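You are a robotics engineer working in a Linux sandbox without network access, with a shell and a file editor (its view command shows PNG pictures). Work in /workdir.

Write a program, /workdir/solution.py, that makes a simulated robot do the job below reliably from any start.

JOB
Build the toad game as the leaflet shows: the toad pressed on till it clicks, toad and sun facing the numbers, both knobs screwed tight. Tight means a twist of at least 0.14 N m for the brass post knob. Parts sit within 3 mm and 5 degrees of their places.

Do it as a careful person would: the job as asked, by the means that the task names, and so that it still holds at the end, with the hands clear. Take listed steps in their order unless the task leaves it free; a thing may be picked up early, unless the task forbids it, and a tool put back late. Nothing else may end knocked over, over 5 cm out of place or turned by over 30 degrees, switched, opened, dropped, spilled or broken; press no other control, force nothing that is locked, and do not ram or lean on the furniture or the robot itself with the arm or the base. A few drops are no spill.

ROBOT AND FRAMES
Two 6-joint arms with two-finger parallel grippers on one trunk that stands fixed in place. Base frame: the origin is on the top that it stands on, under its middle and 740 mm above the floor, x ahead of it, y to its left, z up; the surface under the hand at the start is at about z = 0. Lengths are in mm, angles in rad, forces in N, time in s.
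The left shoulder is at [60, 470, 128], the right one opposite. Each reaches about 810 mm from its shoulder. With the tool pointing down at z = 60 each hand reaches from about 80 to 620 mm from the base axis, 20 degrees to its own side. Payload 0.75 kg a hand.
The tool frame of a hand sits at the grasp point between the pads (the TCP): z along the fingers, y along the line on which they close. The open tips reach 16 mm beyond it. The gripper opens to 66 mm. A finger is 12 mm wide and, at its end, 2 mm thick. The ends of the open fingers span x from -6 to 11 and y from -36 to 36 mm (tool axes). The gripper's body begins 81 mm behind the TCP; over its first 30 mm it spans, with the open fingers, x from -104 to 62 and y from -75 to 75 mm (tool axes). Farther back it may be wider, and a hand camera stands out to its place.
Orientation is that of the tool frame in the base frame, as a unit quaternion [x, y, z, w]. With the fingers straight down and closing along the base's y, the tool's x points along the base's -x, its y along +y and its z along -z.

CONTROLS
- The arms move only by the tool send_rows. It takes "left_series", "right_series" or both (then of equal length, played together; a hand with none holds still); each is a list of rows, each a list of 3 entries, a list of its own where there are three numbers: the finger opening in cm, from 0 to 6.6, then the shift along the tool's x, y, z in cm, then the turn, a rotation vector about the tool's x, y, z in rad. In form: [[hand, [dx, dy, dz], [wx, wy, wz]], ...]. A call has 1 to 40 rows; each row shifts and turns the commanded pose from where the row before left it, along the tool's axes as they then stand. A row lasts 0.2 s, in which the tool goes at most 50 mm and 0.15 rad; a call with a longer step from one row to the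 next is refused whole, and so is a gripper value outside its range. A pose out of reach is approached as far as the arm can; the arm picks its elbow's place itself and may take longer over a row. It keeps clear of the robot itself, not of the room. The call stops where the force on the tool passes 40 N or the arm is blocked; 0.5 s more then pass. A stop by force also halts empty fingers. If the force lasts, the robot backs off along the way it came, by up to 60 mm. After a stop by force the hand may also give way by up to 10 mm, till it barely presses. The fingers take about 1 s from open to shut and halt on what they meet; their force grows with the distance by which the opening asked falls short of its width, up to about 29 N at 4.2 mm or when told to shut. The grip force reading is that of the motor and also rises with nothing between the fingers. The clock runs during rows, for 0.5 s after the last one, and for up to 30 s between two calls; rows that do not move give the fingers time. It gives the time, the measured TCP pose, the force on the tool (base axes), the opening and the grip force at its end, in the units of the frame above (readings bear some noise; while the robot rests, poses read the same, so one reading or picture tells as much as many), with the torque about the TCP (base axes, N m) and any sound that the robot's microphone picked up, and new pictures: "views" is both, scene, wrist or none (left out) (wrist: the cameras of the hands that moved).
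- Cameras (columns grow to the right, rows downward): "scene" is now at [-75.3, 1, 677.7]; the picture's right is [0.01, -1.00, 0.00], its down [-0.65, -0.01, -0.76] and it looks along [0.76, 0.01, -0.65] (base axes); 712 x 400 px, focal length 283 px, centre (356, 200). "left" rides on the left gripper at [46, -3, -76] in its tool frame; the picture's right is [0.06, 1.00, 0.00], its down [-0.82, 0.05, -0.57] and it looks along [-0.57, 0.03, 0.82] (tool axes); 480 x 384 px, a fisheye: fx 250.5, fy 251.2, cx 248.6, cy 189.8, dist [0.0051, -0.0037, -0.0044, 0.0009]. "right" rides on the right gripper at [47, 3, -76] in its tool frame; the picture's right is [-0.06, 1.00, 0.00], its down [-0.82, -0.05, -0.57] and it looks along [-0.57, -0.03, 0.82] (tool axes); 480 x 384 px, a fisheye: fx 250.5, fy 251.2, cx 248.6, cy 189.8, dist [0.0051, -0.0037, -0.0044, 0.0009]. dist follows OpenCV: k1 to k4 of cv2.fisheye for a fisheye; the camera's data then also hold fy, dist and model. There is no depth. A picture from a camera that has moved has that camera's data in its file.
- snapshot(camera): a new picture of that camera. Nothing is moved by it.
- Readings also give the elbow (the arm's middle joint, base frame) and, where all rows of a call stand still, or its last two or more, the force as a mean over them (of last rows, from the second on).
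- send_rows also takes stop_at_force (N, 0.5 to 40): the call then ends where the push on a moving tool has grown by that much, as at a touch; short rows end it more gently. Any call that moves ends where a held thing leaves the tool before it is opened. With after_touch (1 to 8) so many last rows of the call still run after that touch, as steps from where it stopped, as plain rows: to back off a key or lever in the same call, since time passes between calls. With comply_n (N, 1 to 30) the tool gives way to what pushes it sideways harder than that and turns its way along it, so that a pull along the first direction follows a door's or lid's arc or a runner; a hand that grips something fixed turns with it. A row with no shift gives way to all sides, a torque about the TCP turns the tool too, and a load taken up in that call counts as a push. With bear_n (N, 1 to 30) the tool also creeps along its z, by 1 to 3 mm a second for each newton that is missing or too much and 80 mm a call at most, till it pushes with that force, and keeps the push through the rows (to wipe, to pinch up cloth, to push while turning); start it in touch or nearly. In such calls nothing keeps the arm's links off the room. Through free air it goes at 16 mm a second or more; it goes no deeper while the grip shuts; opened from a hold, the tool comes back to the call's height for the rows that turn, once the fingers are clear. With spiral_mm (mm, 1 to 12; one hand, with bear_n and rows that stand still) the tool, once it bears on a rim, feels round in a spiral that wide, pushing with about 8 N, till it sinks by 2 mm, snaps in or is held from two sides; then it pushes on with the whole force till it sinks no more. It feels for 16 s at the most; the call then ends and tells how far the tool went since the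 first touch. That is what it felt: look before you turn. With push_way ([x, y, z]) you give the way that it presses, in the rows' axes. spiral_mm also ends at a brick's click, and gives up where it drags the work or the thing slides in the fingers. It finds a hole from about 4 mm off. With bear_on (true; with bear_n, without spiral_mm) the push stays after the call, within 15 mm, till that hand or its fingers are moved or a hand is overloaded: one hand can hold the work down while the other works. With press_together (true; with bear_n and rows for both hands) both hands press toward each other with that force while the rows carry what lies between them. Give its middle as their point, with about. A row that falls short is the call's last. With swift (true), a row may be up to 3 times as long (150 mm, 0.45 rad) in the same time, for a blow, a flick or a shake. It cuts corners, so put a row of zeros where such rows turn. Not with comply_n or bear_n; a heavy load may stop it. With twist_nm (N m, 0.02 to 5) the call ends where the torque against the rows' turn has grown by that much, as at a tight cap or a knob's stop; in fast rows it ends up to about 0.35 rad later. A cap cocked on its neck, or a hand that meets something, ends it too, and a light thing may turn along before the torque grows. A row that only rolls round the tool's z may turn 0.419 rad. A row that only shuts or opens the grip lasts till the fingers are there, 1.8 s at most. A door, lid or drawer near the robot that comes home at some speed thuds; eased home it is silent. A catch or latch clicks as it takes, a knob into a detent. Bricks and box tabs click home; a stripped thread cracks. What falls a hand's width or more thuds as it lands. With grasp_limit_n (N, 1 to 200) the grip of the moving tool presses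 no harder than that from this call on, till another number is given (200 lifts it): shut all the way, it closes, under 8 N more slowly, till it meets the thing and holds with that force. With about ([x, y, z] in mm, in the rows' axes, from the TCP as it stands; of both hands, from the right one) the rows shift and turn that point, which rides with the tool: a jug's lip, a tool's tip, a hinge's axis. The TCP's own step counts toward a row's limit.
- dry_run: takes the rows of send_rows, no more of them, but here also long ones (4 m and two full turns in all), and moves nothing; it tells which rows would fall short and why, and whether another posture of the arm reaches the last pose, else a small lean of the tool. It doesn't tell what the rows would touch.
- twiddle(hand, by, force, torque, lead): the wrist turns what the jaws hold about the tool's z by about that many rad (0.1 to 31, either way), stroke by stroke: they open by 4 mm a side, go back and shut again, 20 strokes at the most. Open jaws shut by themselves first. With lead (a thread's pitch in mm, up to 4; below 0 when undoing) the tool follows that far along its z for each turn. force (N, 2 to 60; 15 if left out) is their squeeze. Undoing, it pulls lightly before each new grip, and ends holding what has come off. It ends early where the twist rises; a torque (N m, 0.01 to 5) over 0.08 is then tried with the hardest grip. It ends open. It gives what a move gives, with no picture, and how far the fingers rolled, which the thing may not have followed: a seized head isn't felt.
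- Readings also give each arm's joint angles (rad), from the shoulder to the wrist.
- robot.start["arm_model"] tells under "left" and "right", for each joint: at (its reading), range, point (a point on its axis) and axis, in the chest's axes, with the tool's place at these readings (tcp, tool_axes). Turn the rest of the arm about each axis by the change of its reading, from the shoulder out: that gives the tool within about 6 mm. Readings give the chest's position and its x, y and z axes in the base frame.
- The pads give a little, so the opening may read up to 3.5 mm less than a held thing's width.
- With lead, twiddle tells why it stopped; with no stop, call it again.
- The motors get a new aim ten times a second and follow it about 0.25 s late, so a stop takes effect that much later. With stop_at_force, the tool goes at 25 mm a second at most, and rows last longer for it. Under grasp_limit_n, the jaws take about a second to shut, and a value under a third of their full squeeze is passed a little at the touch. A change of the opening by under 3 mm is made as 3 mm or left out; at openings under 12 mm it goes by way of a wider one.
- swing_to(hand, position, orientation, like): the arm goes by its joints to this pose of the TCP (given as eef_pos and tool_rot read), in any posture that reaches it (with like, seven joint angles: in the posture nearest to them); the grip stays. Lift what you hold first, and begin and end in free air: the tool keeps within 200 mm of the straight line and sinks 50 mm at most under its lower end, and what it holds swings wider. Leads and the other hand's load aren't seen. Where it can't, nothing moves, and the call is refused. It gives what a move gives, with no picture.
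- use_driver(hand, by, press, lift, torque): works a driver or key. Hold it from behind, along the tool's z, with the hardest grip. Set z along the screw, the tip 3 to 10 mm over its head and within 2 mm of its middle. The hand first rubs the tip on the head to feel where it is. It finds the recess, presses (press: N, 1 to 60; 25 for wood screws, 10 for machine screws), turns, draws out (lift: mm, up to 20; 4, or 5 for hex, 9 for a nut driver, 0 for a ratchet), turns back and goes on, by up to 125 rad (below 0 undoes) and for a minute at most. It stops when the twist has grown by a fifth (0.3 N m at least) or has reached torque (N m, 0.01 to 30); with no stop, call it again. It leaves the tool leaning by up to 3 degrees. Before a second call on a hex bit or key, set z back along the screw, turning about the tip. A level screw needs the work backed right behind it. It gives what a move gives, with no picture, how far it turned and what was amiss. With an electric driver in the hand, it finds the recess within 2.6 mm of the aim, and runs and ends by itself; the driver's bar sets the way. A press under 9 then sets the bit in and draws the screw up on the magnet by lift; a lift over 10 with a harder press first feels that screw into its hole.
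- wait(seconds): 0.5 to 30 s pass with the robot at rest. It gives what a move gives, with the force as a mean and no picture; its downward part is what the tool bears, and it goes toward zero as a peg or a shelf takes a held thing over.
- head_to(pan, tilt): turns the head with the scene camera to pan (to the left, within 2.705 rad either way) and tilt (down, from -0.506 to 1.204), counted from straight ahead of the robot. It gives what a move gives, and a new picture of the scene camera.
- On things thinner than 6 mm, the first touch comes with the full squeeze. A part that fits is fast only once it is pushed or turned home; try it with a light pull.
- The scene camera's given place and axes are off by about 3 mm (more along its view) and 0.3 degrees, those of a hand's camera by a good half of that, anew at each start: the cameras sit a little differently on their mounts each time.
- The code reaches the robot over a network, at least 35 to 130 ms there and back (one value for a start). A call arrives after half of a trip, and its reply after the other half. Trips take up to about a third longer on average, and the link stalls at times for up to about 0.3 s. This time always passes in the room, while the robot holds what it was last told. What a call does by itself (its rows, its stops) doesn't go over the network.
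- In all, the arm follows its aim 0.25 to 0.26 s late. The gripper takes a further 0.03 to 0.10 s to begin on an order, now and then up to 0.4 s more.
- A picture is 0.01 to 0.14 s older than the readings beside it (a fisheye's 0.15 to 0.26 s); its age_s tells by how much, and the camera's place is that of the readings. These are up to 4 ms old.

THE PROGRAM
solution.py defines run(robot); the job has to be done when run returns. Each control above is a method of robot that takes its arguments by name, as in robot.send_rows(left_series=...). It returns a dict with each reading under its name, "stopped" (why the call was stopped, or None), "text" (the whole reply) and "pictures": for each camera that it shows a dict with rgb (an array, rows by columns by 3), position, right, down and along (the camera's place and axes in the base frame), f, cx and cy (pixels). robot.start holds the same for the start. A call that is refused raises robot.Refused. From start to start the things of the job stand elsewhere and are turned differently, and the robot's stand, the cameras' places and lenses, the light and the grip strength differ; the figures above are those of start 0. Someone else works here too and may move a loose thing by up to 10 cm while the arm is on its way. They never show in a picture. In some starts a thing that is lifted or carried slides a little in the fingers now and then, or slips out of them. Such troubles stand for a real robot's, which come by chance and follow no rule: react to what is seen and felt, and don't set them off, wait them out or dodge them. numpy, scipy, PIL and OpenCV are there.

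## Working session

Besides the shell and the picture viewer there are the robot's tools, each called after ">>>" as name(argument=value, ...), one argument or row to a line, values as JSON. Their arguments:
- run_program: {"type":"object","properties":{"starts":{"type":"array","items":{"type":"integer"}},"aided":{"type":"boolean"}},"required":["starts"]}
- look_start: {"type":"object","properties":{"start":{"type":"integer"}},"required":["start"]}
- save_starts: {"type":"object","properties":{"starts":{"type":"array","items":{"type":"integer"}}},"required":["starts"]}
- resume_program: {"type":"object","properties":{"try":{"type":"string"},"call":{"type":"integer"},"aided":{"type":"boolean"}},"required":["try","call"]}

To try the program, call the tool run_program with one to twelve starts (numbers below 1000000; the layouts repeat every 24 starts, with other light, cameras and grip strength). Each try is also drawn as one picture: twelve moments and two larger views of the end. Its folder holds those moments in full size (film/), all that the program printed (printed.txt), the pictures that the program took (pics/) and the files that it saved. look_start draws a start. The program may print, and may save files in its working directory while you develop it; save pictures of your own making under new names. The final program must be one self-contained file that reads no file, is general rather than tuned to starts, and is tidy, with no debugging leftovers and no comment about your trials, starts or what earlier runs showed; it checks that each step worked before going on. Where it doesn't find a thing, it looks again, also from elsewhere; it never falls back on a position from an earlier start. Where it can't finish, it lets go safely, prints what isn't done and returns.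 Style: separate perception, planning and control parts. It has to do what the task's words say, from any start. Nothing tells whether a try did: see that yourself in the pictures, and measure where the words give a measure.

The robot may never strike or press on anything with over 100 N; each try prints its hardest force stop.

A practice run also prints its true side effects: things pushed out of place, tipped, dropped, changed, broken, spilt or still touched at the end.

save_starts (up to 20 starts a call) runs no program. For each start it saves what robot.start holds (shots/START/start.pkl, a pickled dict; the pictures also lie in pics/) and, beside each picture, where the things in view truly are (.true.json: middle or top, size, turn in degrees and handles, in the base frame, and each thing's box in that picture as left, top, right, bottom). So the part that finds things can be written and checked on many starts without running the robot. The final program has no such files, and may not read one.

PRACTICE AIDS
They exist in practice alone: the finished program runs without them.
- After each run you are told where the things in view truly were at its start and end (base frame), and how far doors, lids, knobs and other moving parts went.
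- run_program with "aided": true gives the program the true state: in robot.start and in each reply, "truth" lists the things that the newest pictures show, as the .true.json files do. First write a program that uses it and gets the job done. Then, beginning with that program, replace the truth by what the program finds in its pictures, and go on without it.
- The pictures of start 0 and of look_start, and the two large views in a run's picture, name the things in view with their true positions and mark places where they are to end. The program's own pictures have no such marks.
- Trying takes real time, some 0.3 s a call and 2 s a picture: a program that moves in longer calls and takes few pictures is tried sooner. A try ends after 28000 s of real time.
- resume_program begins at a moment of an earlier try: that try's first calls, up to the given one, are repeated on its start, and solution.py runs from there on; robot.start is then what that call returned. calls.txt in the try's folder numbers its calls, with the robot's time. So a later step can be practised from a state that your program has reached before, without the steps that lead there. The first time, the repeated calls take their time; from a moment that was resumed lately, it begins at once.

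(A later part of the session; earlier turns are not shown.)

```bash
cd /workdir; wc -l src/*.py tools/hook.py; cat src/a_geometry.py src/b_models.py
```

```text
   300 src/a_geometry.py
   199 src/b_models.py
   365 src/c_vision.py
   288 src/d_scene.py
   149 src/e_kinematics.py
   167 src/f_planner.py
   225 src/g_routes.py
   256 src/h_station.py
   297 src/i_job.py
   125 tools/hook.py
  2371 total
import collections
import copy
import functools
import itertools
import math

import cv2
import numpy as np
from scipy import ndimage
from scipy.spatial import ConvexHull
from scipy.spatial.distance import cdist
from scipy.spatial.transform import Rotation


class Trouble(Exception):
    """Something did not work as planned."""


# =============================================================================
# GEOMETRY: poses are 4 x 4 matrices, lengths are mm, angles rad
# =============================================================================
DEG = math.pi / 180
EX, EY, EZ = np.eye(3)


def unit(v):
    v = np.asarray(v, float)
    return v / np.maximum(np.linalg.norm(v, axis=-1, keepdims=True), 1e-12)


def norm(v):
    return float(np.linalg.norm(v))


def wrap(angle, period=2 * math.pi):
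    return (angle + period / 2) % period - period / 2


def pose(rotation=None, position=None):
    T = np.eye(4)
    if rotation is not None:
        T[:3, :3] = rotation
    if position is not None:
        T[:3, 3] = position
    return T


def shift(x=0.0, y=0.0, z=0.0):
    return pose(position=(x, y, z))


def rotation(vector):
    return cv2.Rodrigues(np.asarray(vector, float).reshape(3, 1))[0]


def rotvec(R):
    return Rotation.from_matrix(R[:3, :3]).as_rotvec()


def turn(axis, angle):
    """The pose that turns about a unit axis; a stack of them for a row of angles."""
    angle, cross = np.asarray(angle, float)[..., None, None], np.zeros((4, 4))
    cross[:3, :3] = np.cross(np.eye(3), axis)
    return np.eye(4) + np.sin(angle) * cross + (1 - np.cos(angle)) * (cross @ cross)


def slide(axis, distance):
    """The pose that shifts along an axis; a stack of them for a row of distances."""
    return np.eye(4) + np.asarray(distance, float)[..., None, None] * (pose(position=axis) - np.eye(4))


def combos(*factors):
    """All products of one pose from each factor, which is a pose or a stack of them."""
    poses = np.eye(4)[None]
    for factor in factors:
        poses = (poses[:, None] @ np.reshape(factor, (1, -1, 4, 4))).reshape(-1, 4, 4)
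    return poses


def span(low, high, step):
    return np.arange(low, high + step / 100, step)


def turns(axis, step_deg, low_deg=0, high_deg=359):
    return turn(axis, span(low_deg, high_deg, step_deg) * DEG)


def flat(x, y, yaw, z=0.0):
    """An upright pose."""
    return shift(x, y, z) @ turn(EZ, yaw)


def inv(T):
    back = np.array(T, float)
    back[..., :3, :3] = np.swapaxes(T[..., :3, :3], -1, -2)
    back[..., :3, 3:] = -back[..., :3, :3] @ T[..., :3, 3:]
    return back


def apply(T, points):
    """The points moved by a pose, or by each of a stack of poses."""
    return np.asarray(points, float) @ np.swapaxes(T[..., :3, :3], -1, -2) + (T[:, None, :3, 3] if T.ndim > 2 else T[:3, 3])


def moved(T, vector):
    """T shifted along the axes of the frame that it is given in."""
    return pose(position=vector) @ T


def yaw_of(T):
    return math.atan2(T[1, 0] - T[0, 1], T[0, 0] + T[1, 1])


def tilt_of(T):
    return math.acos(np.clip(T[2, 2], -1, 1))


def step_pose(step):
    """The pose of a small step: three shifts, then a rotation vector."""
    return pose(rotation(step[3:]), step[:3])


def step_between(A, B):
    """The step, in the axes of A, that leads from A to B."""
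    D = inv(A) @ B
    return np.r_[D[:3, 3], rotvec(D)]


def blend(A, B, share):
    return A @ step_pose(step_between(A, B) * share)


def gap_between(A, B):
    step = step_between(A, B)
    return norm(step[:3]), norm(step[3:])


class Solid:
    """A convex body, given by its corners in the frame `place`, in which its bounding box is taken too."""

    def __init__(self, corners, colour, place=np.eye(4), edges=True):
        low, high = np.min(corners, axis=0), np.max(corners, axis=0)
        self.box_pose, self.box_half = place @ pose(position=(low + high) / 2), (high - low) / 2
        self.corners = apply(place, corners)
        self.colour, self.has_edges = colour, edges
        self.hull = ConvexHull(self.corners)
        _, first = np.unique(self.hull.equations.round(4) + 0.0, axis=0, return_index=True)
        self.planes = self.hull.equations[first]
        self.centre = (self.corners.min(0) + self.corners.max(0)) / 2
        self.radius = np.linalg.norm(self.corners - self.centre, axis=1).max()

    def depth(self, points):
        """Below zero inside; outside, a lower bound of the distance."""
        return (points @ self.planes[:, :3].T + self.planes[:, 3]).max(-1)

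    def creases(self):
        """Each edge as its two ends and the normals of its two faces."""
        hull = self.hull
        for i, others in enumerate(hull.neighbors):
            for k, j in enumerate(others):
                a, b = hull.equations[i, :3], hull.equations[j, :3]
                if i < j and a @ b < 0.9999:
                    p, q = self.corners[np.delete(hull.simplices[i], k)]
                    yield p, q, a, b

    def skin(self, spacing):
        """Points spread evenly over the faces, with their normals."""
        a, b, c = self.corners[self.hull.simplices].transpose(1, 0, 2)
        area = np.cumsum(np.linalg.norm(np.cross(b - a, c - a), axis=1) / 2)
        k = np.arange(int(area[-1] / spacing ** 2) + 1)
        face = np.searchsorted(area, (k + 0.5) / len(k) * area[-1])
        u, v = np.sqrt((0.5 + k * 0.7548777) % 1)[:, None], ((0.5 + k * 0.5698403) % 1)[:, None]
        return (1 - u) * a[face] + u * (1 - v) * b[face] + u * v * c[face], self.hull.equations[face, :3]

    def crossing(self, eye, rays):
        """Where the rays eye + t * ray enter and leave."""
        slope = rays @ self.planes[:, :3].T
        height = eye @ self.planes[:, :3].T + self.planes[:, 3]
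        t = -height / np.where(np.abs(slope) < 1e-9, 1e-9, slope)
        entering = slope <= -1e-9
        return np.where(entering, t, -np.inf).max(1), np.where(entering, np.inf, t).min(1)


def box(xs, ys, zs, colour, **options):
    return Solid(list(itertools.product(xs, ys, zs)), colour, **options)


def prism(outline, ys, colour, **options):
    """A convex outline in x and z, drawn out along y."""
    return Solid([(x, y, z) for x, z in outline for y in ys], colour, **options)


def ring(radius, sides):
    angles = np.arange(sides) * 2 * math.pi / sides
    return radius * np.c_[np.cos(angles), np.sin(angles)]


def lathe(profile, colour, place=np.eye(4), sides=24, stretch=1.0, **options):
    """A convex body of revolution about z; the profile lists radius and height."""
    corners = [(x, y, z) for radius, z in profile for x, y in ring(radius, sides)]
    return Solid(np.multiply(corners, stretch), colour, place, **options)


def ellipsoid(radii, colour, place):
    profile = [(math.cos(a), math.sin(a)) for a in np.linspace(-1.35, 1.35, 8)]
    return lathe(profile, colour, place, sides=16, stretch=np.multiply(radii, 1.012))


class Shape:
    """A thing made of convex solids, with the points that vision and planning work on.

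    Edge points have a direction and two face normals; a soft edge shows only as an outline.
    Holes are round and go through along z: x, y, radius, bottom, top.
    Marks are the points that have to come to their places; the corners of the footprint if none are given.
    """

    def __init__(self, solids, spacing=2.0, holes=(), symmetries=(), marks=None):
        self.solids, self.holes, self.spacing = solids, holes, spacing
        self.symmetries = [np.eye(4), *symmetries]
        self.corners = np.vstack([solid.corners for solid in solids])
        self.low, self.high = self.corners.min(0), self.corners.max(0)
        self.centre = (self.low + self.high) / 2
        self.radius = np.linalg.norm(self.corners - self.centre, axis=1).max()
        self.marks = np.array(marks or list(itertools.product(*zip(self.low[:2], self.high[:2]), [0])), float)
        self.box_poses = np.array([solid.box_pose for solid in solids])
        self.box_halves = np.array([solid.box_half for solid in solids])
        self._sample_edges()
        self._sample_skin()

    def depth(self, points):
        depth = np.min([solid.depth(points) for solid in self.solids], axis=0)
        for x, y, radius, _, _ in self.holes:
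            depth = np.maximum(depth, radius - np.hypot(points[:, 0] - x, points[:, 1] - y))
        return depth

    def _sample_edges(self):
        rows = [np.zeros((0, 13))]
        for solid in self.solids:
            for p, q, a, b in solid.creases() if solid.has_edges else ():
                count = max(1, round(norm(q - p) / self.spacing))
                along = (np.arange(count)[:, None] + 0.5) / count
                rest = np.r_[unit(q - p), a, b, norm(q - p) / count]
                rows.append(np.c_[p + along * (q - p), np.tile(rest, (count, 1))])
        rows = np.vstack(rows)
        point, a, b = rows[:, :3], rows[:, 6:9], rows[:, 9:12]
        across = unit(a - b)
        beside_a, beside_b = (self.depth(point + 0.1 * n + 0.2 * side * across) < 0 for n, side in ((a, 1), (b, -1)))
        beyond = self.depth(point + 0.15 * unit(a + b)) < 0
        free = ~beside_a & ~beside_b & ~beyond
        inner = beyond & (beside_a != beside_b)
        rows[inner & beside_a, 6:9] = rows[inner & beside_a, 9:12]
        rows[inner & beside_b, 9:12] = rows[inner & beside_b, 6:9]
        soft = np.sum(a * b, axis=1) > math.cos(35 * DEG)
        rows = np.c_[rows, soft & free][free | inner]
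        for x, y, radius, _, top in self.holes:
            out = np.c_[ring(1, round(6.3 * radius / self.spacing)), np.zeros(round(6.3 * radius / self.spacing))]
            rest = np.tile([self.spacing, 0], (len(out), 1))
            rows = np.vstack([rows, np.c_[out * radius + (x, y, top), np.cross(EZ, out), np.tile(EZ, (len(out), 1)), -out, rest]])
        self.point, self.direction, self.normal_a, self.normal_b = (rows[:, k:k + 3] for k in (0, 3, 6, 9))
        self.length, self.soft = rows[:, 12], rows[:, 13] > 0

    def _sample_skin(self):
        parts = [(*solid.skin(2 * self.spacing), solid.colour) for solid in self.solids]
        points, normals = np.vstack([p[0] for p in parts]), np.vstack([p[1] for p in parts])
        colours = np.concatenate([[p[2]] * len(p[0]) for p in parts])
        outer = (self.depth(points + 0.2 * normals) > 0) & (self.depth(points - 0.2 * normals) < 0)
        self.skin, self.skin_normal, self.skin_colour = points[outer], normals[outer], colours[outer]

    def stances(self):
        """The turns that bring it from upright into each way in which it can lie at rest."""
        planes = ConvexHull(self.corners).equations
        heights, downs = -(planes[:, :3] @ self.skin.mean(0) + planes[:, 3]), [-EZ]
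        for height, down in sorted(zip(heights, planes[:, :3]), key=lambda pair: pair[0]):
            steady = np.all(height * (planes[:, :3] @ down) < heights + 1e-3)
            if steady and max(S[:3, :3] @ down @ other for S in self.symmetries for other in downs) < math.cos(18 * DEG):
                downs.append(down)
        return np.array([turn(unit(np.cross(down + 1e-6, -EZ)), math.acos(np.clip(-down[2], -1, 1))) for down in downs])

    def laid(self, turns):
        """Poses with these turns in which it touches z = 0, with its middle over the origin."""
        offsets = np.c_[apply(turns, [self.centre])[:, 0, :2], apply(turns, self.corners)[..., 2].min(1)]
        return np.array([moved(T, -offset) for T, offset in zip(turns, offsets)])

    def hit(self, eye, rays):
        """The least t at which each ray eye + t * ray meets the shape; inf where it misses."""
        nearest = np.full(len(rays), np.inf)
        ways = unit(rays)

        def passing(body, index):
            offset = body.centre - eye
            return index[offset @ offset - np.maximum(ways[index] @ offset, 0) ** 2 < body.radius ** 2]

        close = passing(self, np.arange(len(rays)))
        for solid in self.solids if len(close) else ():
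            near = passing(solid, close)
            if len(near):
                enter, leave = solid.crossing(eye, rays[near])
                met = (enter < leave) & (leave > 0)
                nearest[near[met]] = np.minimum(nearest[near[met]], enter[met])
        return nearest
# =============================================================================
# MODELS: each thing stands on z = 0 of its own frame; the game's front is -y
# =============================================================================
SIGNS = (1, -1)
HALF_TURN = turn(EZ, math.pi)
FLOOR_Z, LEDGE_Z, WALL_Z, POST_Z, STUD_Z = 10.0, 58.0, 66.0, 106.0, 117.0
TRAY_Z, RIM_Z, DECK_REST_Z, WHEEL_HUB_Z = 5.0, 12.0, 23.0, 10.8
POSTS = [np.array([122.0 * a, 98.0 * b]) for a in SIGNS for b in SIGNS]
RACKS = {"sun board": (122,), "side board": (76, 30), "divider": (-16, -62)}


def cabinet_shape():
    def wood(xs, ys, zs, side=1):
        return box(np.multiply(xs, side), ys, zs, "wood")

    solids = [wood((-100, 100), (-78, 78), (0, FLOOR_Z)), wood((-134, 134), (86.2, 110), (0, WALL_Z)),
              wood((-110.2, 110.2), (78, 86.2), (0, LEDGE_Z)), wood((-110.2, 110.2), (-110, -78), (0, 30)),
              wood((-110.2, 110.2), (-110, -86.2), (LEDGE_Z, WALL_Z))]
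    upper = (WALL_Z, POST_Z)
    for side in SIGNS:
        solids += [wood(*ranges, side) for ranges in (
            ((110.2, 134), (-110, 86.2), (0, WALL_Z)), ((100, 110.2), (-86.2, 78), (0, LEDGE_Z)),
            ((110.2, 118.5), (86.2, 95.6), upper), ((125.5, 134), (86.2, 94), upper),
            ((117, 134), (94, 110), upper), ((110.2, 117), (102.6, 110), upper),
            ((110.2, 118.5), (-94, -86.2), upper), ((125.5, 134), (-94, -86.2), upper), ((110.2, 134), (-110, -94), upper))]
        for rib in ((26, 30.6), (39.6, 44)):
            solids += [wood(rib, (68.4, 78), (FLOOR_Z, 50), side), wood(rib, (-78, -68.4), (FLOOR_Z, 30), side)]
        solids.append(lathe([(2.8, POST_Z), (2.8, STUD_Z - 1.5), (1.8, STUD_Z - 0.5)], "brass", shift(124.6 * side, 101), sides=12))
    return Shape(solids, 2.5)


def deck_shape():
    peg = [(a * half, 30 + b * half, z) for a in SIGNS for b in SIGNS for half, z in ((7, 8), (7, 18.2), (5.7, 19.8))]
    solids = [box((-109, 109), (-85, 85), (0, 8), "green"), Solid(peg, "brass")]
    for side in SIGNS:
        solids += [lathe([(2.9, 8), (2.9, 15.8), (1.9, 17)], "brass", shift(x * side, -45), sides=12) for x in (44, 96)]
        xs = (21.5 * side, 25.5 * side)
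        solids.append(box(xs, (-54, -36), (8, 23.2), "brass"))
        prong = ((3.1, 23.2), (9, 23.2), (9, 33.8), (5.9, 33.8), (3.1, 28.5))
        solids += [Solid([(x, y * half - 45, z) for x in xs for y, z in prong], "brass") for half in SIGNS]
    holes = [(70 * a, 45 * b, 15.8, 0, 8) for a in SIGNS for b in SIGNS] + [(0, -45, 17.7, 0, 8)]
    return Shape(solids, 2.0, holes)


def board_shape(length, height, colour, dome=None, prints=()):
    solids = [box((-length / 2, length / 2), (-3, 3), (0, height), colour), *prints]
    for angles in np.linspace(0, math.pi / 2, 13)[np.add.outer((0, 4, 8), range(5))] if dome else ():
        outline = [(side * dome[0] * math.cos(a), height + dome[1] * math.sin(a)) for a in angles for side in SIGNS]
        solids.append(prism(outline, (-3, 3), colour))
    return Shape(solids, 2.0, symmetries=() if prints else [HALF_TURN])


def toad_shape():
    def lump(radii, centre, pitch_deg=0, colour="brass"):
        return ellipsoid(radii, colour, shift(*centre) @ turn(EX, pitch_deg * DEG))

    solids = [lathe([(22.6, 0), (22.6, 15.7)], "brass", sides=32), lump((17.4, 21.6, 13.6), (0, 3.1, 28.9), -34),
              lump((15.6, 12.7, 5.8), (0, -15, 47.2), -29), lump((14.4, 9.1, 4.8), (0, -19.8, 33.9), 19),
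              lump((12, 8.9, 4.9), (0, -17, 41.4), colour="dark")]
    for side in SIGNS:
        solids += [lump((5.9, 12.2, 6.4), (16.9 * side, 7, 19.9)), lump((4.5, 4.5, 10.4), (11.7 * side, -12.8, 22)),
                   lump((4.3, 3.9, 4.2), (9.7 * side, -10.7, 52.2))]
    return Shape(solids, 2.0)


def wheel_shape():
    hub = shift(z=WHEEL_HUB_Z)
    solids = [lathe([(2.2, -31), (2.2, 31)], "chrome", hub @ turn(EY, math.pi / 2), sides=12)]
    solids += [box((-18.9, 18.9), (-13.9, 13.9), (-1.4, 1.4), "yellow", place=hub @ turn(EX, side * math.pi / 4)) for side in SIGNS]
    rolls = combos(hub, turns(EX, 90), inv(hub), turns(EZ, 180))
    return Shape(solids, 1.5, symmetries=rolls[1:], marks=[(24 * side, 0, WHEEL_HUB_Z) for side in SIGNS])


def bridge_shape():
    solids = [lathe([(7.35, 0), (7.35, 12.8)], "chrome", shift(26 * side), sides=16) for side in SIGNS]
    angles = np.linspace(0, math.pi, 17)
    for a, b in zip(angles, angles[1:]):
        outline = [((27.6 + k) * math.cos(t), 12.1 + (22.9 + k) * math.sin(t)) for t in (a, b) for k in (-1.6, 1.6)]
        solids.append(prism(outline, (-5.9, 5.9), "chrome"))
    return Shape(solids, 1.5, symmetries=[HALF_TURN])


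def knob_shape():
    dome = [(12.6 * math.cos(a), 12.1 + 6.6 * math.sin(a)) for a in np.linspace(0, 1.35, 5)]
    solids = [lathe([(12.9, 2.5), (12.9, 12.1)], "brass"), lathe(dome, "brass"), lathe([(9.4, 0), (9.4, 2.5)], "brass")]
    return Shape(solids, 1.5, symmetries=turns(EZ, 15)[1:], marks=[(0, 0, 0), (0, 0, 9)])


def tray_shape(extras):
    def outline(inset):
        return [(a * 116 + (14 - inset) * math.cos(t), b * 136 + (14 - inset) * math.sin(t))
                for k, (a, b) in enumerate(((1, 1), (-1, 1), (-1, -1), (1, -1))) for t in (k + np.linspace(0, 1, 3)) * math.pi / 2]

    outer, inner = outline(0), outline(3)
    solids = [Solid([(x, y, z) for x, y in inner for z in (0, TRAY_Z)], "grey", edges=False)]
    for k in range(len(outer)):
        solids.append(Solid([(*rim[j], z) for rim in (outer, inner) for j in (k - 1, k) for z in (0, RIM_Z)], "grey"))
    return Shape(solids + extras, 4.0)


def leaflet_shape():
    solids = [box((-210, 210), (-96, 96), (0, 1.5), "paper"),
              box((-210, 210), (-1, 1), (0, 302), "paper", place=shift(0, -92, 2) @ turn(EX, -29.6 * DEG))]
    for side in SIGNS:
        strut = [(126 * side + t, y, z) for t in SIGNS for y, z in ((-88, 1.5), (84, 1.5), (28, 208))]
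        solids.append(Solid(strut, "paper"))
    return Shape(solids, 6.0)


def finger_solids(opening):
    """Both fingers in the tool frame."""
    def inner(z):
        return 0.1 * (14 - z)

    sections = ((14, (1, 11.3), 1.3), (-15, (-9, 17.6), 9), (-40, (-17.8, 22.6), 14.5), (-57, (-23, 22.6), 16))
    blade = [(x, inner(z) + t, z) for z, xs, thickness in sections for x in xs for t in (0, thickness)]
    lobe = [(20.5 + x, inner(z - 52) + t, z - 52) for x, z in ring(9.3, 12) for t in (0, 16.5)]
    root = [(x, y, z) for x in (-16, 21.4) for z in (-80, -58) for y in (inner(z), 25)]
    return [Solid(np.add(corners, (0, opening / 2, 0)) * (1, side, 1), "dark", edges=corners is blade)
            for corners in (blade, lobe, root) for side in SIGNS]


@functools.cache
def hand_shape(opening):
    body = [((-22, 28), (-72, 72), (-112, -80)), ((-30, 24), (-30, 30), (-225, -112)), ((-104, -30), (-23, 23), (-148, -104))]
    return Shape(finger_solids(opening) + [box(*ranges, "dark", edges=False) for ranges in body], 3.0)


SUN = lathe([(18.5, 3), (18.5, 3.05)], "yellow", shift(z=57.5) @ turn(EX, math.pi / 2))
LUGS = [box((54 * a, 66 * a), (y + 3.6 * b, y + 9.6 * b), (TRAY_Z, 19), "pale")
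        for ys in RACKS.values() for y in ys for a in SIGNS for b in SIGNS]
SHAPES = {
    "cabinet": cabinet_shape(), "deck": deck_shape(), "toad": toad_shape(), "wheel": wheel_shape(),
    "bridge": bridge_shape(), "knob": knob_shape(), "leaflet": leaflet_shape(),
    "divider": board_shape(154, 46, "pale"), "side board": board_shape(186, 40, "red", (50, 14)),
    "sun board": board_shape(232, 40, "cream", (72, 66), [SUN]),
    "board tray": tray_shape(LUGS), "deck tray": tray_shape([]),
}
SHAPES["full board tray"] = tray_shape([Solid(solid.corners, solid.colour, shift(0, y, TRAY_Z)) for kind, ys in RACKS.items()
                                        for y in ys for solid in SHAPES[kind].solids if solid is not SUN])

# The leaflet's steps in their order: the part, what it goes on, its places there, and the heights over them at which it may catch.
Step = collections.namedtuple("Step", "kind base places lips")
STEPS = [
    Step("divider", "cabinet", [flat(35 * side, 0, math.pi / 2, FLOOR_Z) for side in SIGNS], (48, 20)),
    Step("deck", "cabinet", [shift(z=LEDGE_Z)], (48, 8)),
    Step("toad", "deck", [shift(0, 30, 8)], (12,)),
    Step("wheel", "deck", [shift(0, -45, 14.8)], (19,)),
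    Step("bridge", "deck", [shift(70 * side, -45, 8) for side in SIGNS], (9,)),
    Step("sun board", "cabinet", [shift(0, 99.1, WALL_Z)], (40,)),
    Step("side board", "cabinet", [flat(122 * side, 0, math.pi / 2, WALL_Z) for side in SIGNS], (40,)),
    Step("knob", "cabinet", [shift(124.6 * side, 101, POST_Z) for side in SIGNS], (12,)),
]

UPPER_ARM_SHAPE = Shape([box((-24, 24), (-24, 24), (0, 300), "dark", edges=False), box((-30, 90), (-42, 42), (265, 335), "dark", edges=False)], 30)
FOREARM_SHAPE = Shape([box((-half, half), (-half, half), zs, "dark", edges=False) for half, zs in ((38, (0, 80)), (24, (80, 190)), (38, (190, 330)))], 30)
OPEN, PAD = 66.0, np.array([3.0, 0.0, 8.0])
UPPER_ARM, FOREARM, HAND = (60.0, 0.0, 300.0), 300.0, 199.7
JOINT_AXES = (EZ, EY, EY, EZ, EY, EZ)
JOINT_LOW = np.array([-2.9, -1.7, 0.6, -2.9, 0.2, -2.92])
JOINT_HIGH = np.array([2.9, 1.15, 2.95, 2.9, 2.1, 2.92])
JOINT_WEIGHT = np.array([550.0, 500.0, 400.0, 200.0, 220.0, 110.0])


class Linkage:
    """The kinematics of one arm; all methods take stacks of joint vectors or poses too."""

    def __init__(self, shoulder):
        self.shoulder = np.asarray(shoulder, float)
        mirror = -np.sign(shoulder[1])
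        self.signs = np.array([mirror, 1, 1, mirror, 1, mirror])
        self.lengths = [pose(position=p) for p in (shoulder, 0 * EZ, UPPER_ARM, FOREARM * EZ, 0 * EZ, 0 * EZ)]

    def frames(self, q):
        T, frames = np.eye(4), []
        for k, axis in enumerate(JOINT_AXES):
            T = T @ self.lengths[k] @ turn(axis, self.signs[k] * q[..., k])
            frames.append(T)
        return frames + [T @ shift(z=HAND)]

    def tool(self, q):
        return self.frames(q)[-1]

    def joints(self, T, limited=True):
        """The elbow-up joint angles for tool poses; nan where there are none."""
        R = T[..., :3, :3]
        wrist = T[..., :3, 3] - HAND * R[..., 2] - self.shoulder
        upper, knee = norm(UPPER_ARM), math.atan2(UPPER_ARM[0], UPPER_ARM[2])
        cosine = (np.sum(wrist ** 2, axis=-1) - upper ** 2 - FOREARM ** 2) / (2 * upper * FOREARM)
        bend = np.arccos(np.clip(cosine, -1, 1))
        heading = np.arctan2(wrist[..., 1], wrist[..., 0])
        lean = (np.arctan2(np.hypot(wrist[..., 0], wrist[..., 1]), wrist[..., 2])
                - np.arctan2(FOREARM * np.sin(bend), upper + FOREARM * np.cos(bend)))
        M = (turn(EY, -lean - bend) @ turn(EZ, -heading))[..., :3, :3] @ R
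        q = self.signs * np.stack([heading, lean - knee, bend + knee, np.arctan2(M[..., 1, 2], M[..., 0, 2]),
                                   np.arccos(np.clip(M[..., 2, 2], -1, 1)), np.arctan2(M[..., 2, 1], -M[..., 2, 0])], axis=-1)
        if limited:
            q[np.any((q < JOINT_LOW) | (q > JOINT_HIGH), axis=-1)] = np.nan
        return q
```

```bash
cd /workdir; cat src/d_scene.py
```

```text
# How far a fit may move a thing: mm along and degrees about its own axes.
FLAT = ((30, 30, 0.02), (0.01, 0.01, 15))
SETTLED = ((2.5, 2.5, 0.02), (0.01, 0.01, 1.5))
SEATED = ((0.5, 0.5, 0.15), (0.15, 0.15, 0.25))
THREADED = ((0.15, 0.15, 1.5), 0.02)
RESTING, LEANING, FAST = (4.0, 5.0), (2.5, 2.0), (0.02, 0.02)
FURNITURE = ("cabinet", "board tray", "deck tray")
SMALL = ("toad", "wheel", "bridge", "knob")
# Where each small thing is looked for first: ranges of x and y.
HAUNTS = {"bridge": ((500, 740), (130, 520)), **dict.fromkeys(("toad", "wheel", "knob"), ((420, 720), (-550, -110)))}


@functools.cache
def lies_of(kind, fallen):
    """The poses in which a thing may lie on a spot: upright, or in any way."""
    shape = SHAPES[kind]
    stances = turns(EX, 15, -90, 90) if kind in RACKS else np.eye(4) if kind == "deck" else shape.stances()
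    stances = stances if fallen or kind == "bridge" else np.eye(4)
    yaws = np.eye(4) if kind == "knob" and not fallen else turns(EZ, 10 if kind in SMALL else 5)
    return shape.laid(combos(yaws, stances))


class Grip:
    """What carries a held thing: the pads of a hand, between which it may slide and turn a little."""
    PLAY = ((2.5, 0.5, 2.5), (1.2, 4.0, 1.2))

    def __init__(self, arm):
        self.arm, self.link, self.width = arm, Link(shift(*PAD)), arm.opening

    def renew(self):
        """From now on the thing may sit otherwise in the fingers than earlier views show it."""
        self.link = Link(self.link.T)

    @property
    def chain(self):
        return self.arm.chain + [self.link]

    @property
    def free(self):
        return {self.link: self.PLAY, **self.arm.free}


class Thing:
    """A thing of the job; its link leads from what carries it: the base, another thing or a grip."""

    def __init__(self, kind, T=np.eye(4), carrier=None):
        self.kind, self.shape = kind, SHAPES[kind]
        self.link, self.carrier, self.looseness = Link(T), carrier, SETTLED

    @property
    def chain(self):
        return ([] if self.carrier is None else self.carrier.chain) + [self.link]

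    @property
    def T(self):
        return chain_pose(self.chain)

    @property
    def middle(self):
        return apply(self.T, self.shape.centre)

    @property
    def free(self):
        return {self.link: self.looseness, **({} if self.carrier is None else self.carrier.free)}

    @property
    def held(self):
        return isinstance(self.carrier, Grip)

    @property
    def in_hand(self):
        """The pose of a held thing in the tool's frame."""
        return self.carrier.link.T @ self.link.T

    def as_now(self):
        """The thing as a picture shows it: if it is held, a twin that stays behind when the arm moves on."""
        if not self.held:
            return self
        twin = copy.copy(self)
        twin.carrier = copy.copy(self.carrier)
        twin.carrier.arm = copy.copy(self.carrier.arm)
        return twin

    def put(self, T):
        self.link.set(inv(chain_pose(self.chain[:-1])) @ T)

    def pass_to(self, carrier, looseness):
        T, self.carrier, self.looseness = self.T, carrier, looseness
        self.put(T)

    def pin(self, spot):
        """Takes the thing as built in on a spot."""
        self.carrier, self.looseness = spot.base, SEATED
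        self.put(spot.T)
        self.link.pinned = True


class Spot:
    """A pose for a thing, which goes along with the thing that it is on."""

    def __init__(self, base, T):
        self.base, self.place = base, T if base is None else inv(base.T) @ T

    @property
    def T(self):
        return self.place if self.base is None else self.base.T @ self.place

    def tool(self, thing, height, aside=np.zeros(3)):
        """The tool's pose that has a held thing at a height over this pose."""
        return self.T @ shift(*aside + height * EZ) @ inv(thing.in_hand)

    def misses(self, thing):
        """Where a thing's marks are, counted from where they should be."""
        marks = thing.shape.marks
        return min((apply(inv(self.T) @ thing.T @ S, marks) - marks for S in thing.shape.symmetries), key=norm)


def grid_poses(xs, ys, step):
    return combos(slide(EX, span(*xs, step)), slide(EY, span(*ys, step)))


class Scene:
    """What is known of the things on the table."""

    def __init__(self):
        self.things = []

    def all(self, *kinds):
        return [thing for thing in self.things if thing.kind in kinds]

    def one(self, kind):
        return self.all(kind)[0]

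    def forget(self, thing):
        """Takes a thing as lost; its pose stays that at which it was last."""
        thing.pass_to(None, RESTING)
        self.things = [other for other in self.things if other is not thing]

    def balance(self, view):
        """Takes the colour of the bare table as the picture's white, if enough of it shows."""
        points = grid_poses((100, 690), (-560, 560), 16)[:, :3, 3] + 0.5 * EZ
        colours = lookup(view.picture.rgb, view.pixels(points[view.in_sight(points)])).astype(float) + 2
        red, blue = np.log(colours[:, 0] / colours[:, 1]), np.log(colours[:, 2] / colours[:, 1])
        colours = colours[(np.abs(red - 0.11) < 0.14) & (np.abs(blue + 0.22) < 0.14) & (colours[:, 1] > 80)]
        if len(colours) >= 25:
            view.picture.white = np.median(colours / colours[:, 1:2], axis=0) * np.percentile(colours[:, 1], 60)

    @staticmethod
    def evidence(views, thing):
        """How well the views bear out a thing's pose: the shares of its edges and of its colours."""
        matches = [EdgeMatch(view, thing) for view in views]
        for match in matches:
            match.seek(2)
        shares, areas = np.transpose([view.colour_share(thing) for view in views])
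        plain = thing.kind in ("leaflet", "board tray", "deck tray")
        return support(matches), 1.0 if plain else shares @ areas / (areas.sum() + 5)

    def locate(self, thing, views, poses, looseness=FLAT, keep=4):
        """Puts a thing at the best of many poses (base frame), fitted to the views; returns the evidence for it."""
        for view in views:
            view.items = view.others(thing) + [thing.as_now()]
        trials = []
        for T in best_poses(views, thing, poses, keep):
            thing.put(T)
            fit([(view, thing) for view in views], {thing.link: looseness}, COARSE_FIT[1:])
            thing.link.accept(looseness)
            trials.append((self.evidence(views, thing), thing.link.home))
        evidence, T = max(trials, key=lambda trial: trial[0][0] + 0.6 * trial[0][1])
        thing.link.set(T)
        return evidence

    def find_in_hand(self, thing, views):
        """Finds a thing that may have slid or turned in the fingers: a little, or else by much."""
        for mm, deg in ((12, 30), (30, 90)):
            spins = turns(EZ, 7 * deg / 30, -deg, deg) if thing.kind == "toad" else np.eye(4)
            slides = combos(slide(EX, span(-mm, mm, 3)), slide(EZ, span(-mm, mm, 3)), turns(EY, 3, -deg, deg))
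            edges, _ = self.locate(thing, views, combos(chain_pose(thing.carrier.chain), slides, thing.link.T, spins), (1.5, 2.0))
            if edges > 0.55:
                return

    def find_near(self, thing, view):
        """Finds a large thing again that may have been moved: a little, or else by much; returns whether it was found."""
        start = thing.T
        for mm, deg, step in ((30, 15, 6), (130, 70, 8)):
            if self.locate(thing, [view], combos(start, grid_poses((-mm, mm), (-mm, mm), step), turns(EZ, step / 2, -deg, deg)))[0] > 0.55:
                return True
        thing.put(start)
        return False

    def ground(self, points):
        """The height of the flat surface that lies on top at each point, and the thing that it belongs to."""
        heights, owners = np.zeros(len(points)), np.full(len(points), None)
        for thing in self.all(*FURNITURE, "deck"):
            local, slab = apply(inv(thing.T), points), thing.shape.solids[0].corners
            top = thing.T[2, 3] + slab[:, 2].max()
            over = np.all(np.abs(local[:, :2]) < slab[:, :2].max(0), axis=1) & (heights < top) & (not thing.held)
            heights[over], owners[over] = top, thing
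        return heights, owners

    def spots(self, xs, ys, step, without=()):
        """Points of the ground within a rectangle on which nothing known stands."""
        points = grid_poses(xs, ys, step)[:, :3, 3]
        points[:, 2] = self.ground(points)[0]
        for thing in self.things:
            if thing not in without:
                points = points[thing.shape.depth(apply(inv(thing.T), points + 9 * EZ)) > 2]
        return points

    def search(self, thing, views, spots, fallen):
        """Looks for a thing at many spots, in each way that it may lie; returns whether it was found."""
        colour = collections.Counter(thing.shape.skin_colour).most_common(1)[0][0]
        middles, hints = spots + min(thing.shape.centre[2], 12) * EZ, np.zeros(len(spots))
        for view in views:
            near = cv2.dilate(view.picture.colour_map(colour), np.ones((25, 25) if thing.kind == "bridge" else (7, 7), np.uint8))
            hints = np.maximum(hints, lookup(near, view.pixels(middles)) * view.in_sight(middles))
        lies = lies_of(thing.kind, fallen)
        spots = spots[np.argsort(-hints)[:min(np.sum(hints > 0.4), 600000 // len(lies))]]
        if not len(spots):
            return False
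        edges, colours = self.locate(thing, views, combos(np.array([pose(position=spot) for spot in spots]), lies), RESTING, keep=10)
        self.set_down(thing)
        return edges > 0.62 and colours > 0.45

    def set_down(self, thing):
        """Lets a thing rest on what lies under it: quite flat, if it nearly is."""
        heights, owners = self.ground(thing.middle[None])
        level = tilt_of(thing.T) < 3 * DEG and abs(thing.T[2, 3] - heights[0]) < 2.5
        if level:
            thing.put(flat(*thing.T[:2, 3], yaw_of(thing.T), heights[0]))
        thing.pass_to(owners[0], SETTLED if level else LEANING)

    def find_large_things(self, view):
        """Finds the cabinet, the deck, the trays and the leaflet in a view of the whole table."""
        def find(kind, *factors):
            thing = Thing(kind)
            edges, colours = self.locate(thing, [view], combos(*factors), keep=6)
            if edges < 0.55 or colours < 0.35:
                raise Trouble(f"the {kind} was not found")
            self.things.append(thing)
            return thing

        self.things = []
        find("cabinet", grid_poses((380, 640), (-160, 160), 9), turns(EZ, 5))
        deck = find("deck", grid_poses((360, 600), (-450, -150), 8), turns(EZ, 5), shift(z=DECK_REST_Z))
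        tray = find("deck tray", deck.T, grid_poses((-12, 12), (-68, -32), 4), turns(EZ, 2, -6, 6), shift(z=-DECK_REST_Z))
        deck.pass_to(tray, SETTLED)
        find("leaflet", grid_poses((130, 260), (-220, 220), 7), turns(EZ, 3, 60, 120))
        tray = find("full board tray", grid_poses((420, 600), (180, 440), 7), turns(EZ, 4, 40, 140))
        tray.kind, tray.shape = "board tray", SHAPES["board tray"]
        boards = [Thing(kind, shift(0, y, TRAY_Z), tray) for kind, ys in RACKS.items() for y in ys]
        self.things += boards
        view.items += boards

    @staticmethod
    def orient(view, landmark, link, reach_deg):
        """Turns a link of the view's camera, which may be off by some degrees, till a landmark fits."""
        camera, start, trials = view.T, link.T, []
        pan, roll = span(-reach_deg, reach_deg, 0.6) * DEG, span(-reach_deg, reach_deg, 1.5) * DEG
        poses = combos(camera, turn(EX, pan), turn(EY, pan), turn(EZ, roll), inv(camera) @ landmark.T)
        before = chain_pose(view.chain[:view.chain.index(link)])
        for T in best_poses([view], landmark, poses, keep=4, blur=2.2):
            link.T = inv(before) @ landmark.T @ inv(T) @ before @ start
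            trials.append((support(fit([(view, landmark)], {link: (15, reach_deg)}, COARSE_FIT)), link.T))
            link.T = start
        quality, link.T = max(trials, key=lambda trial: trial[0])
        return quality

    def sightings(self, views, reach=520):
        """The pairs of a view and a thing that lies near enough before its camera."""
        pairs = []
        for view in views:
            for thing in (item for item in view.items if isinstance(item, Thing) and item.kind != "leaflet"):
                local = apply(inv(view.T), thing.middle)
                near = view.picture.lens is None or norm(local) < min(reach, 12 * thing.shape.radius)
                if near and local[2] > -thing.shape.radius:
                    pairs.append((view, thing))
        return pairs

    def refine(self, views, spreads=FINE_FIT, loose=()):
        """Fits the cameras and the things in sight to the views; `loose` frees more links, or frees them more."""
        sightings, free = self.sightings(views), {}
        for owner in [*views, *(thing for _, thing in sightings)]:
            free.update(owner.free)
        matches = fit(sightings, {**free, **dict(loose)}, spreads)
        for _, thing in sightings:
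            for link, looseness in thing.free.items():
                link.accept(looseness)
        return matches
```

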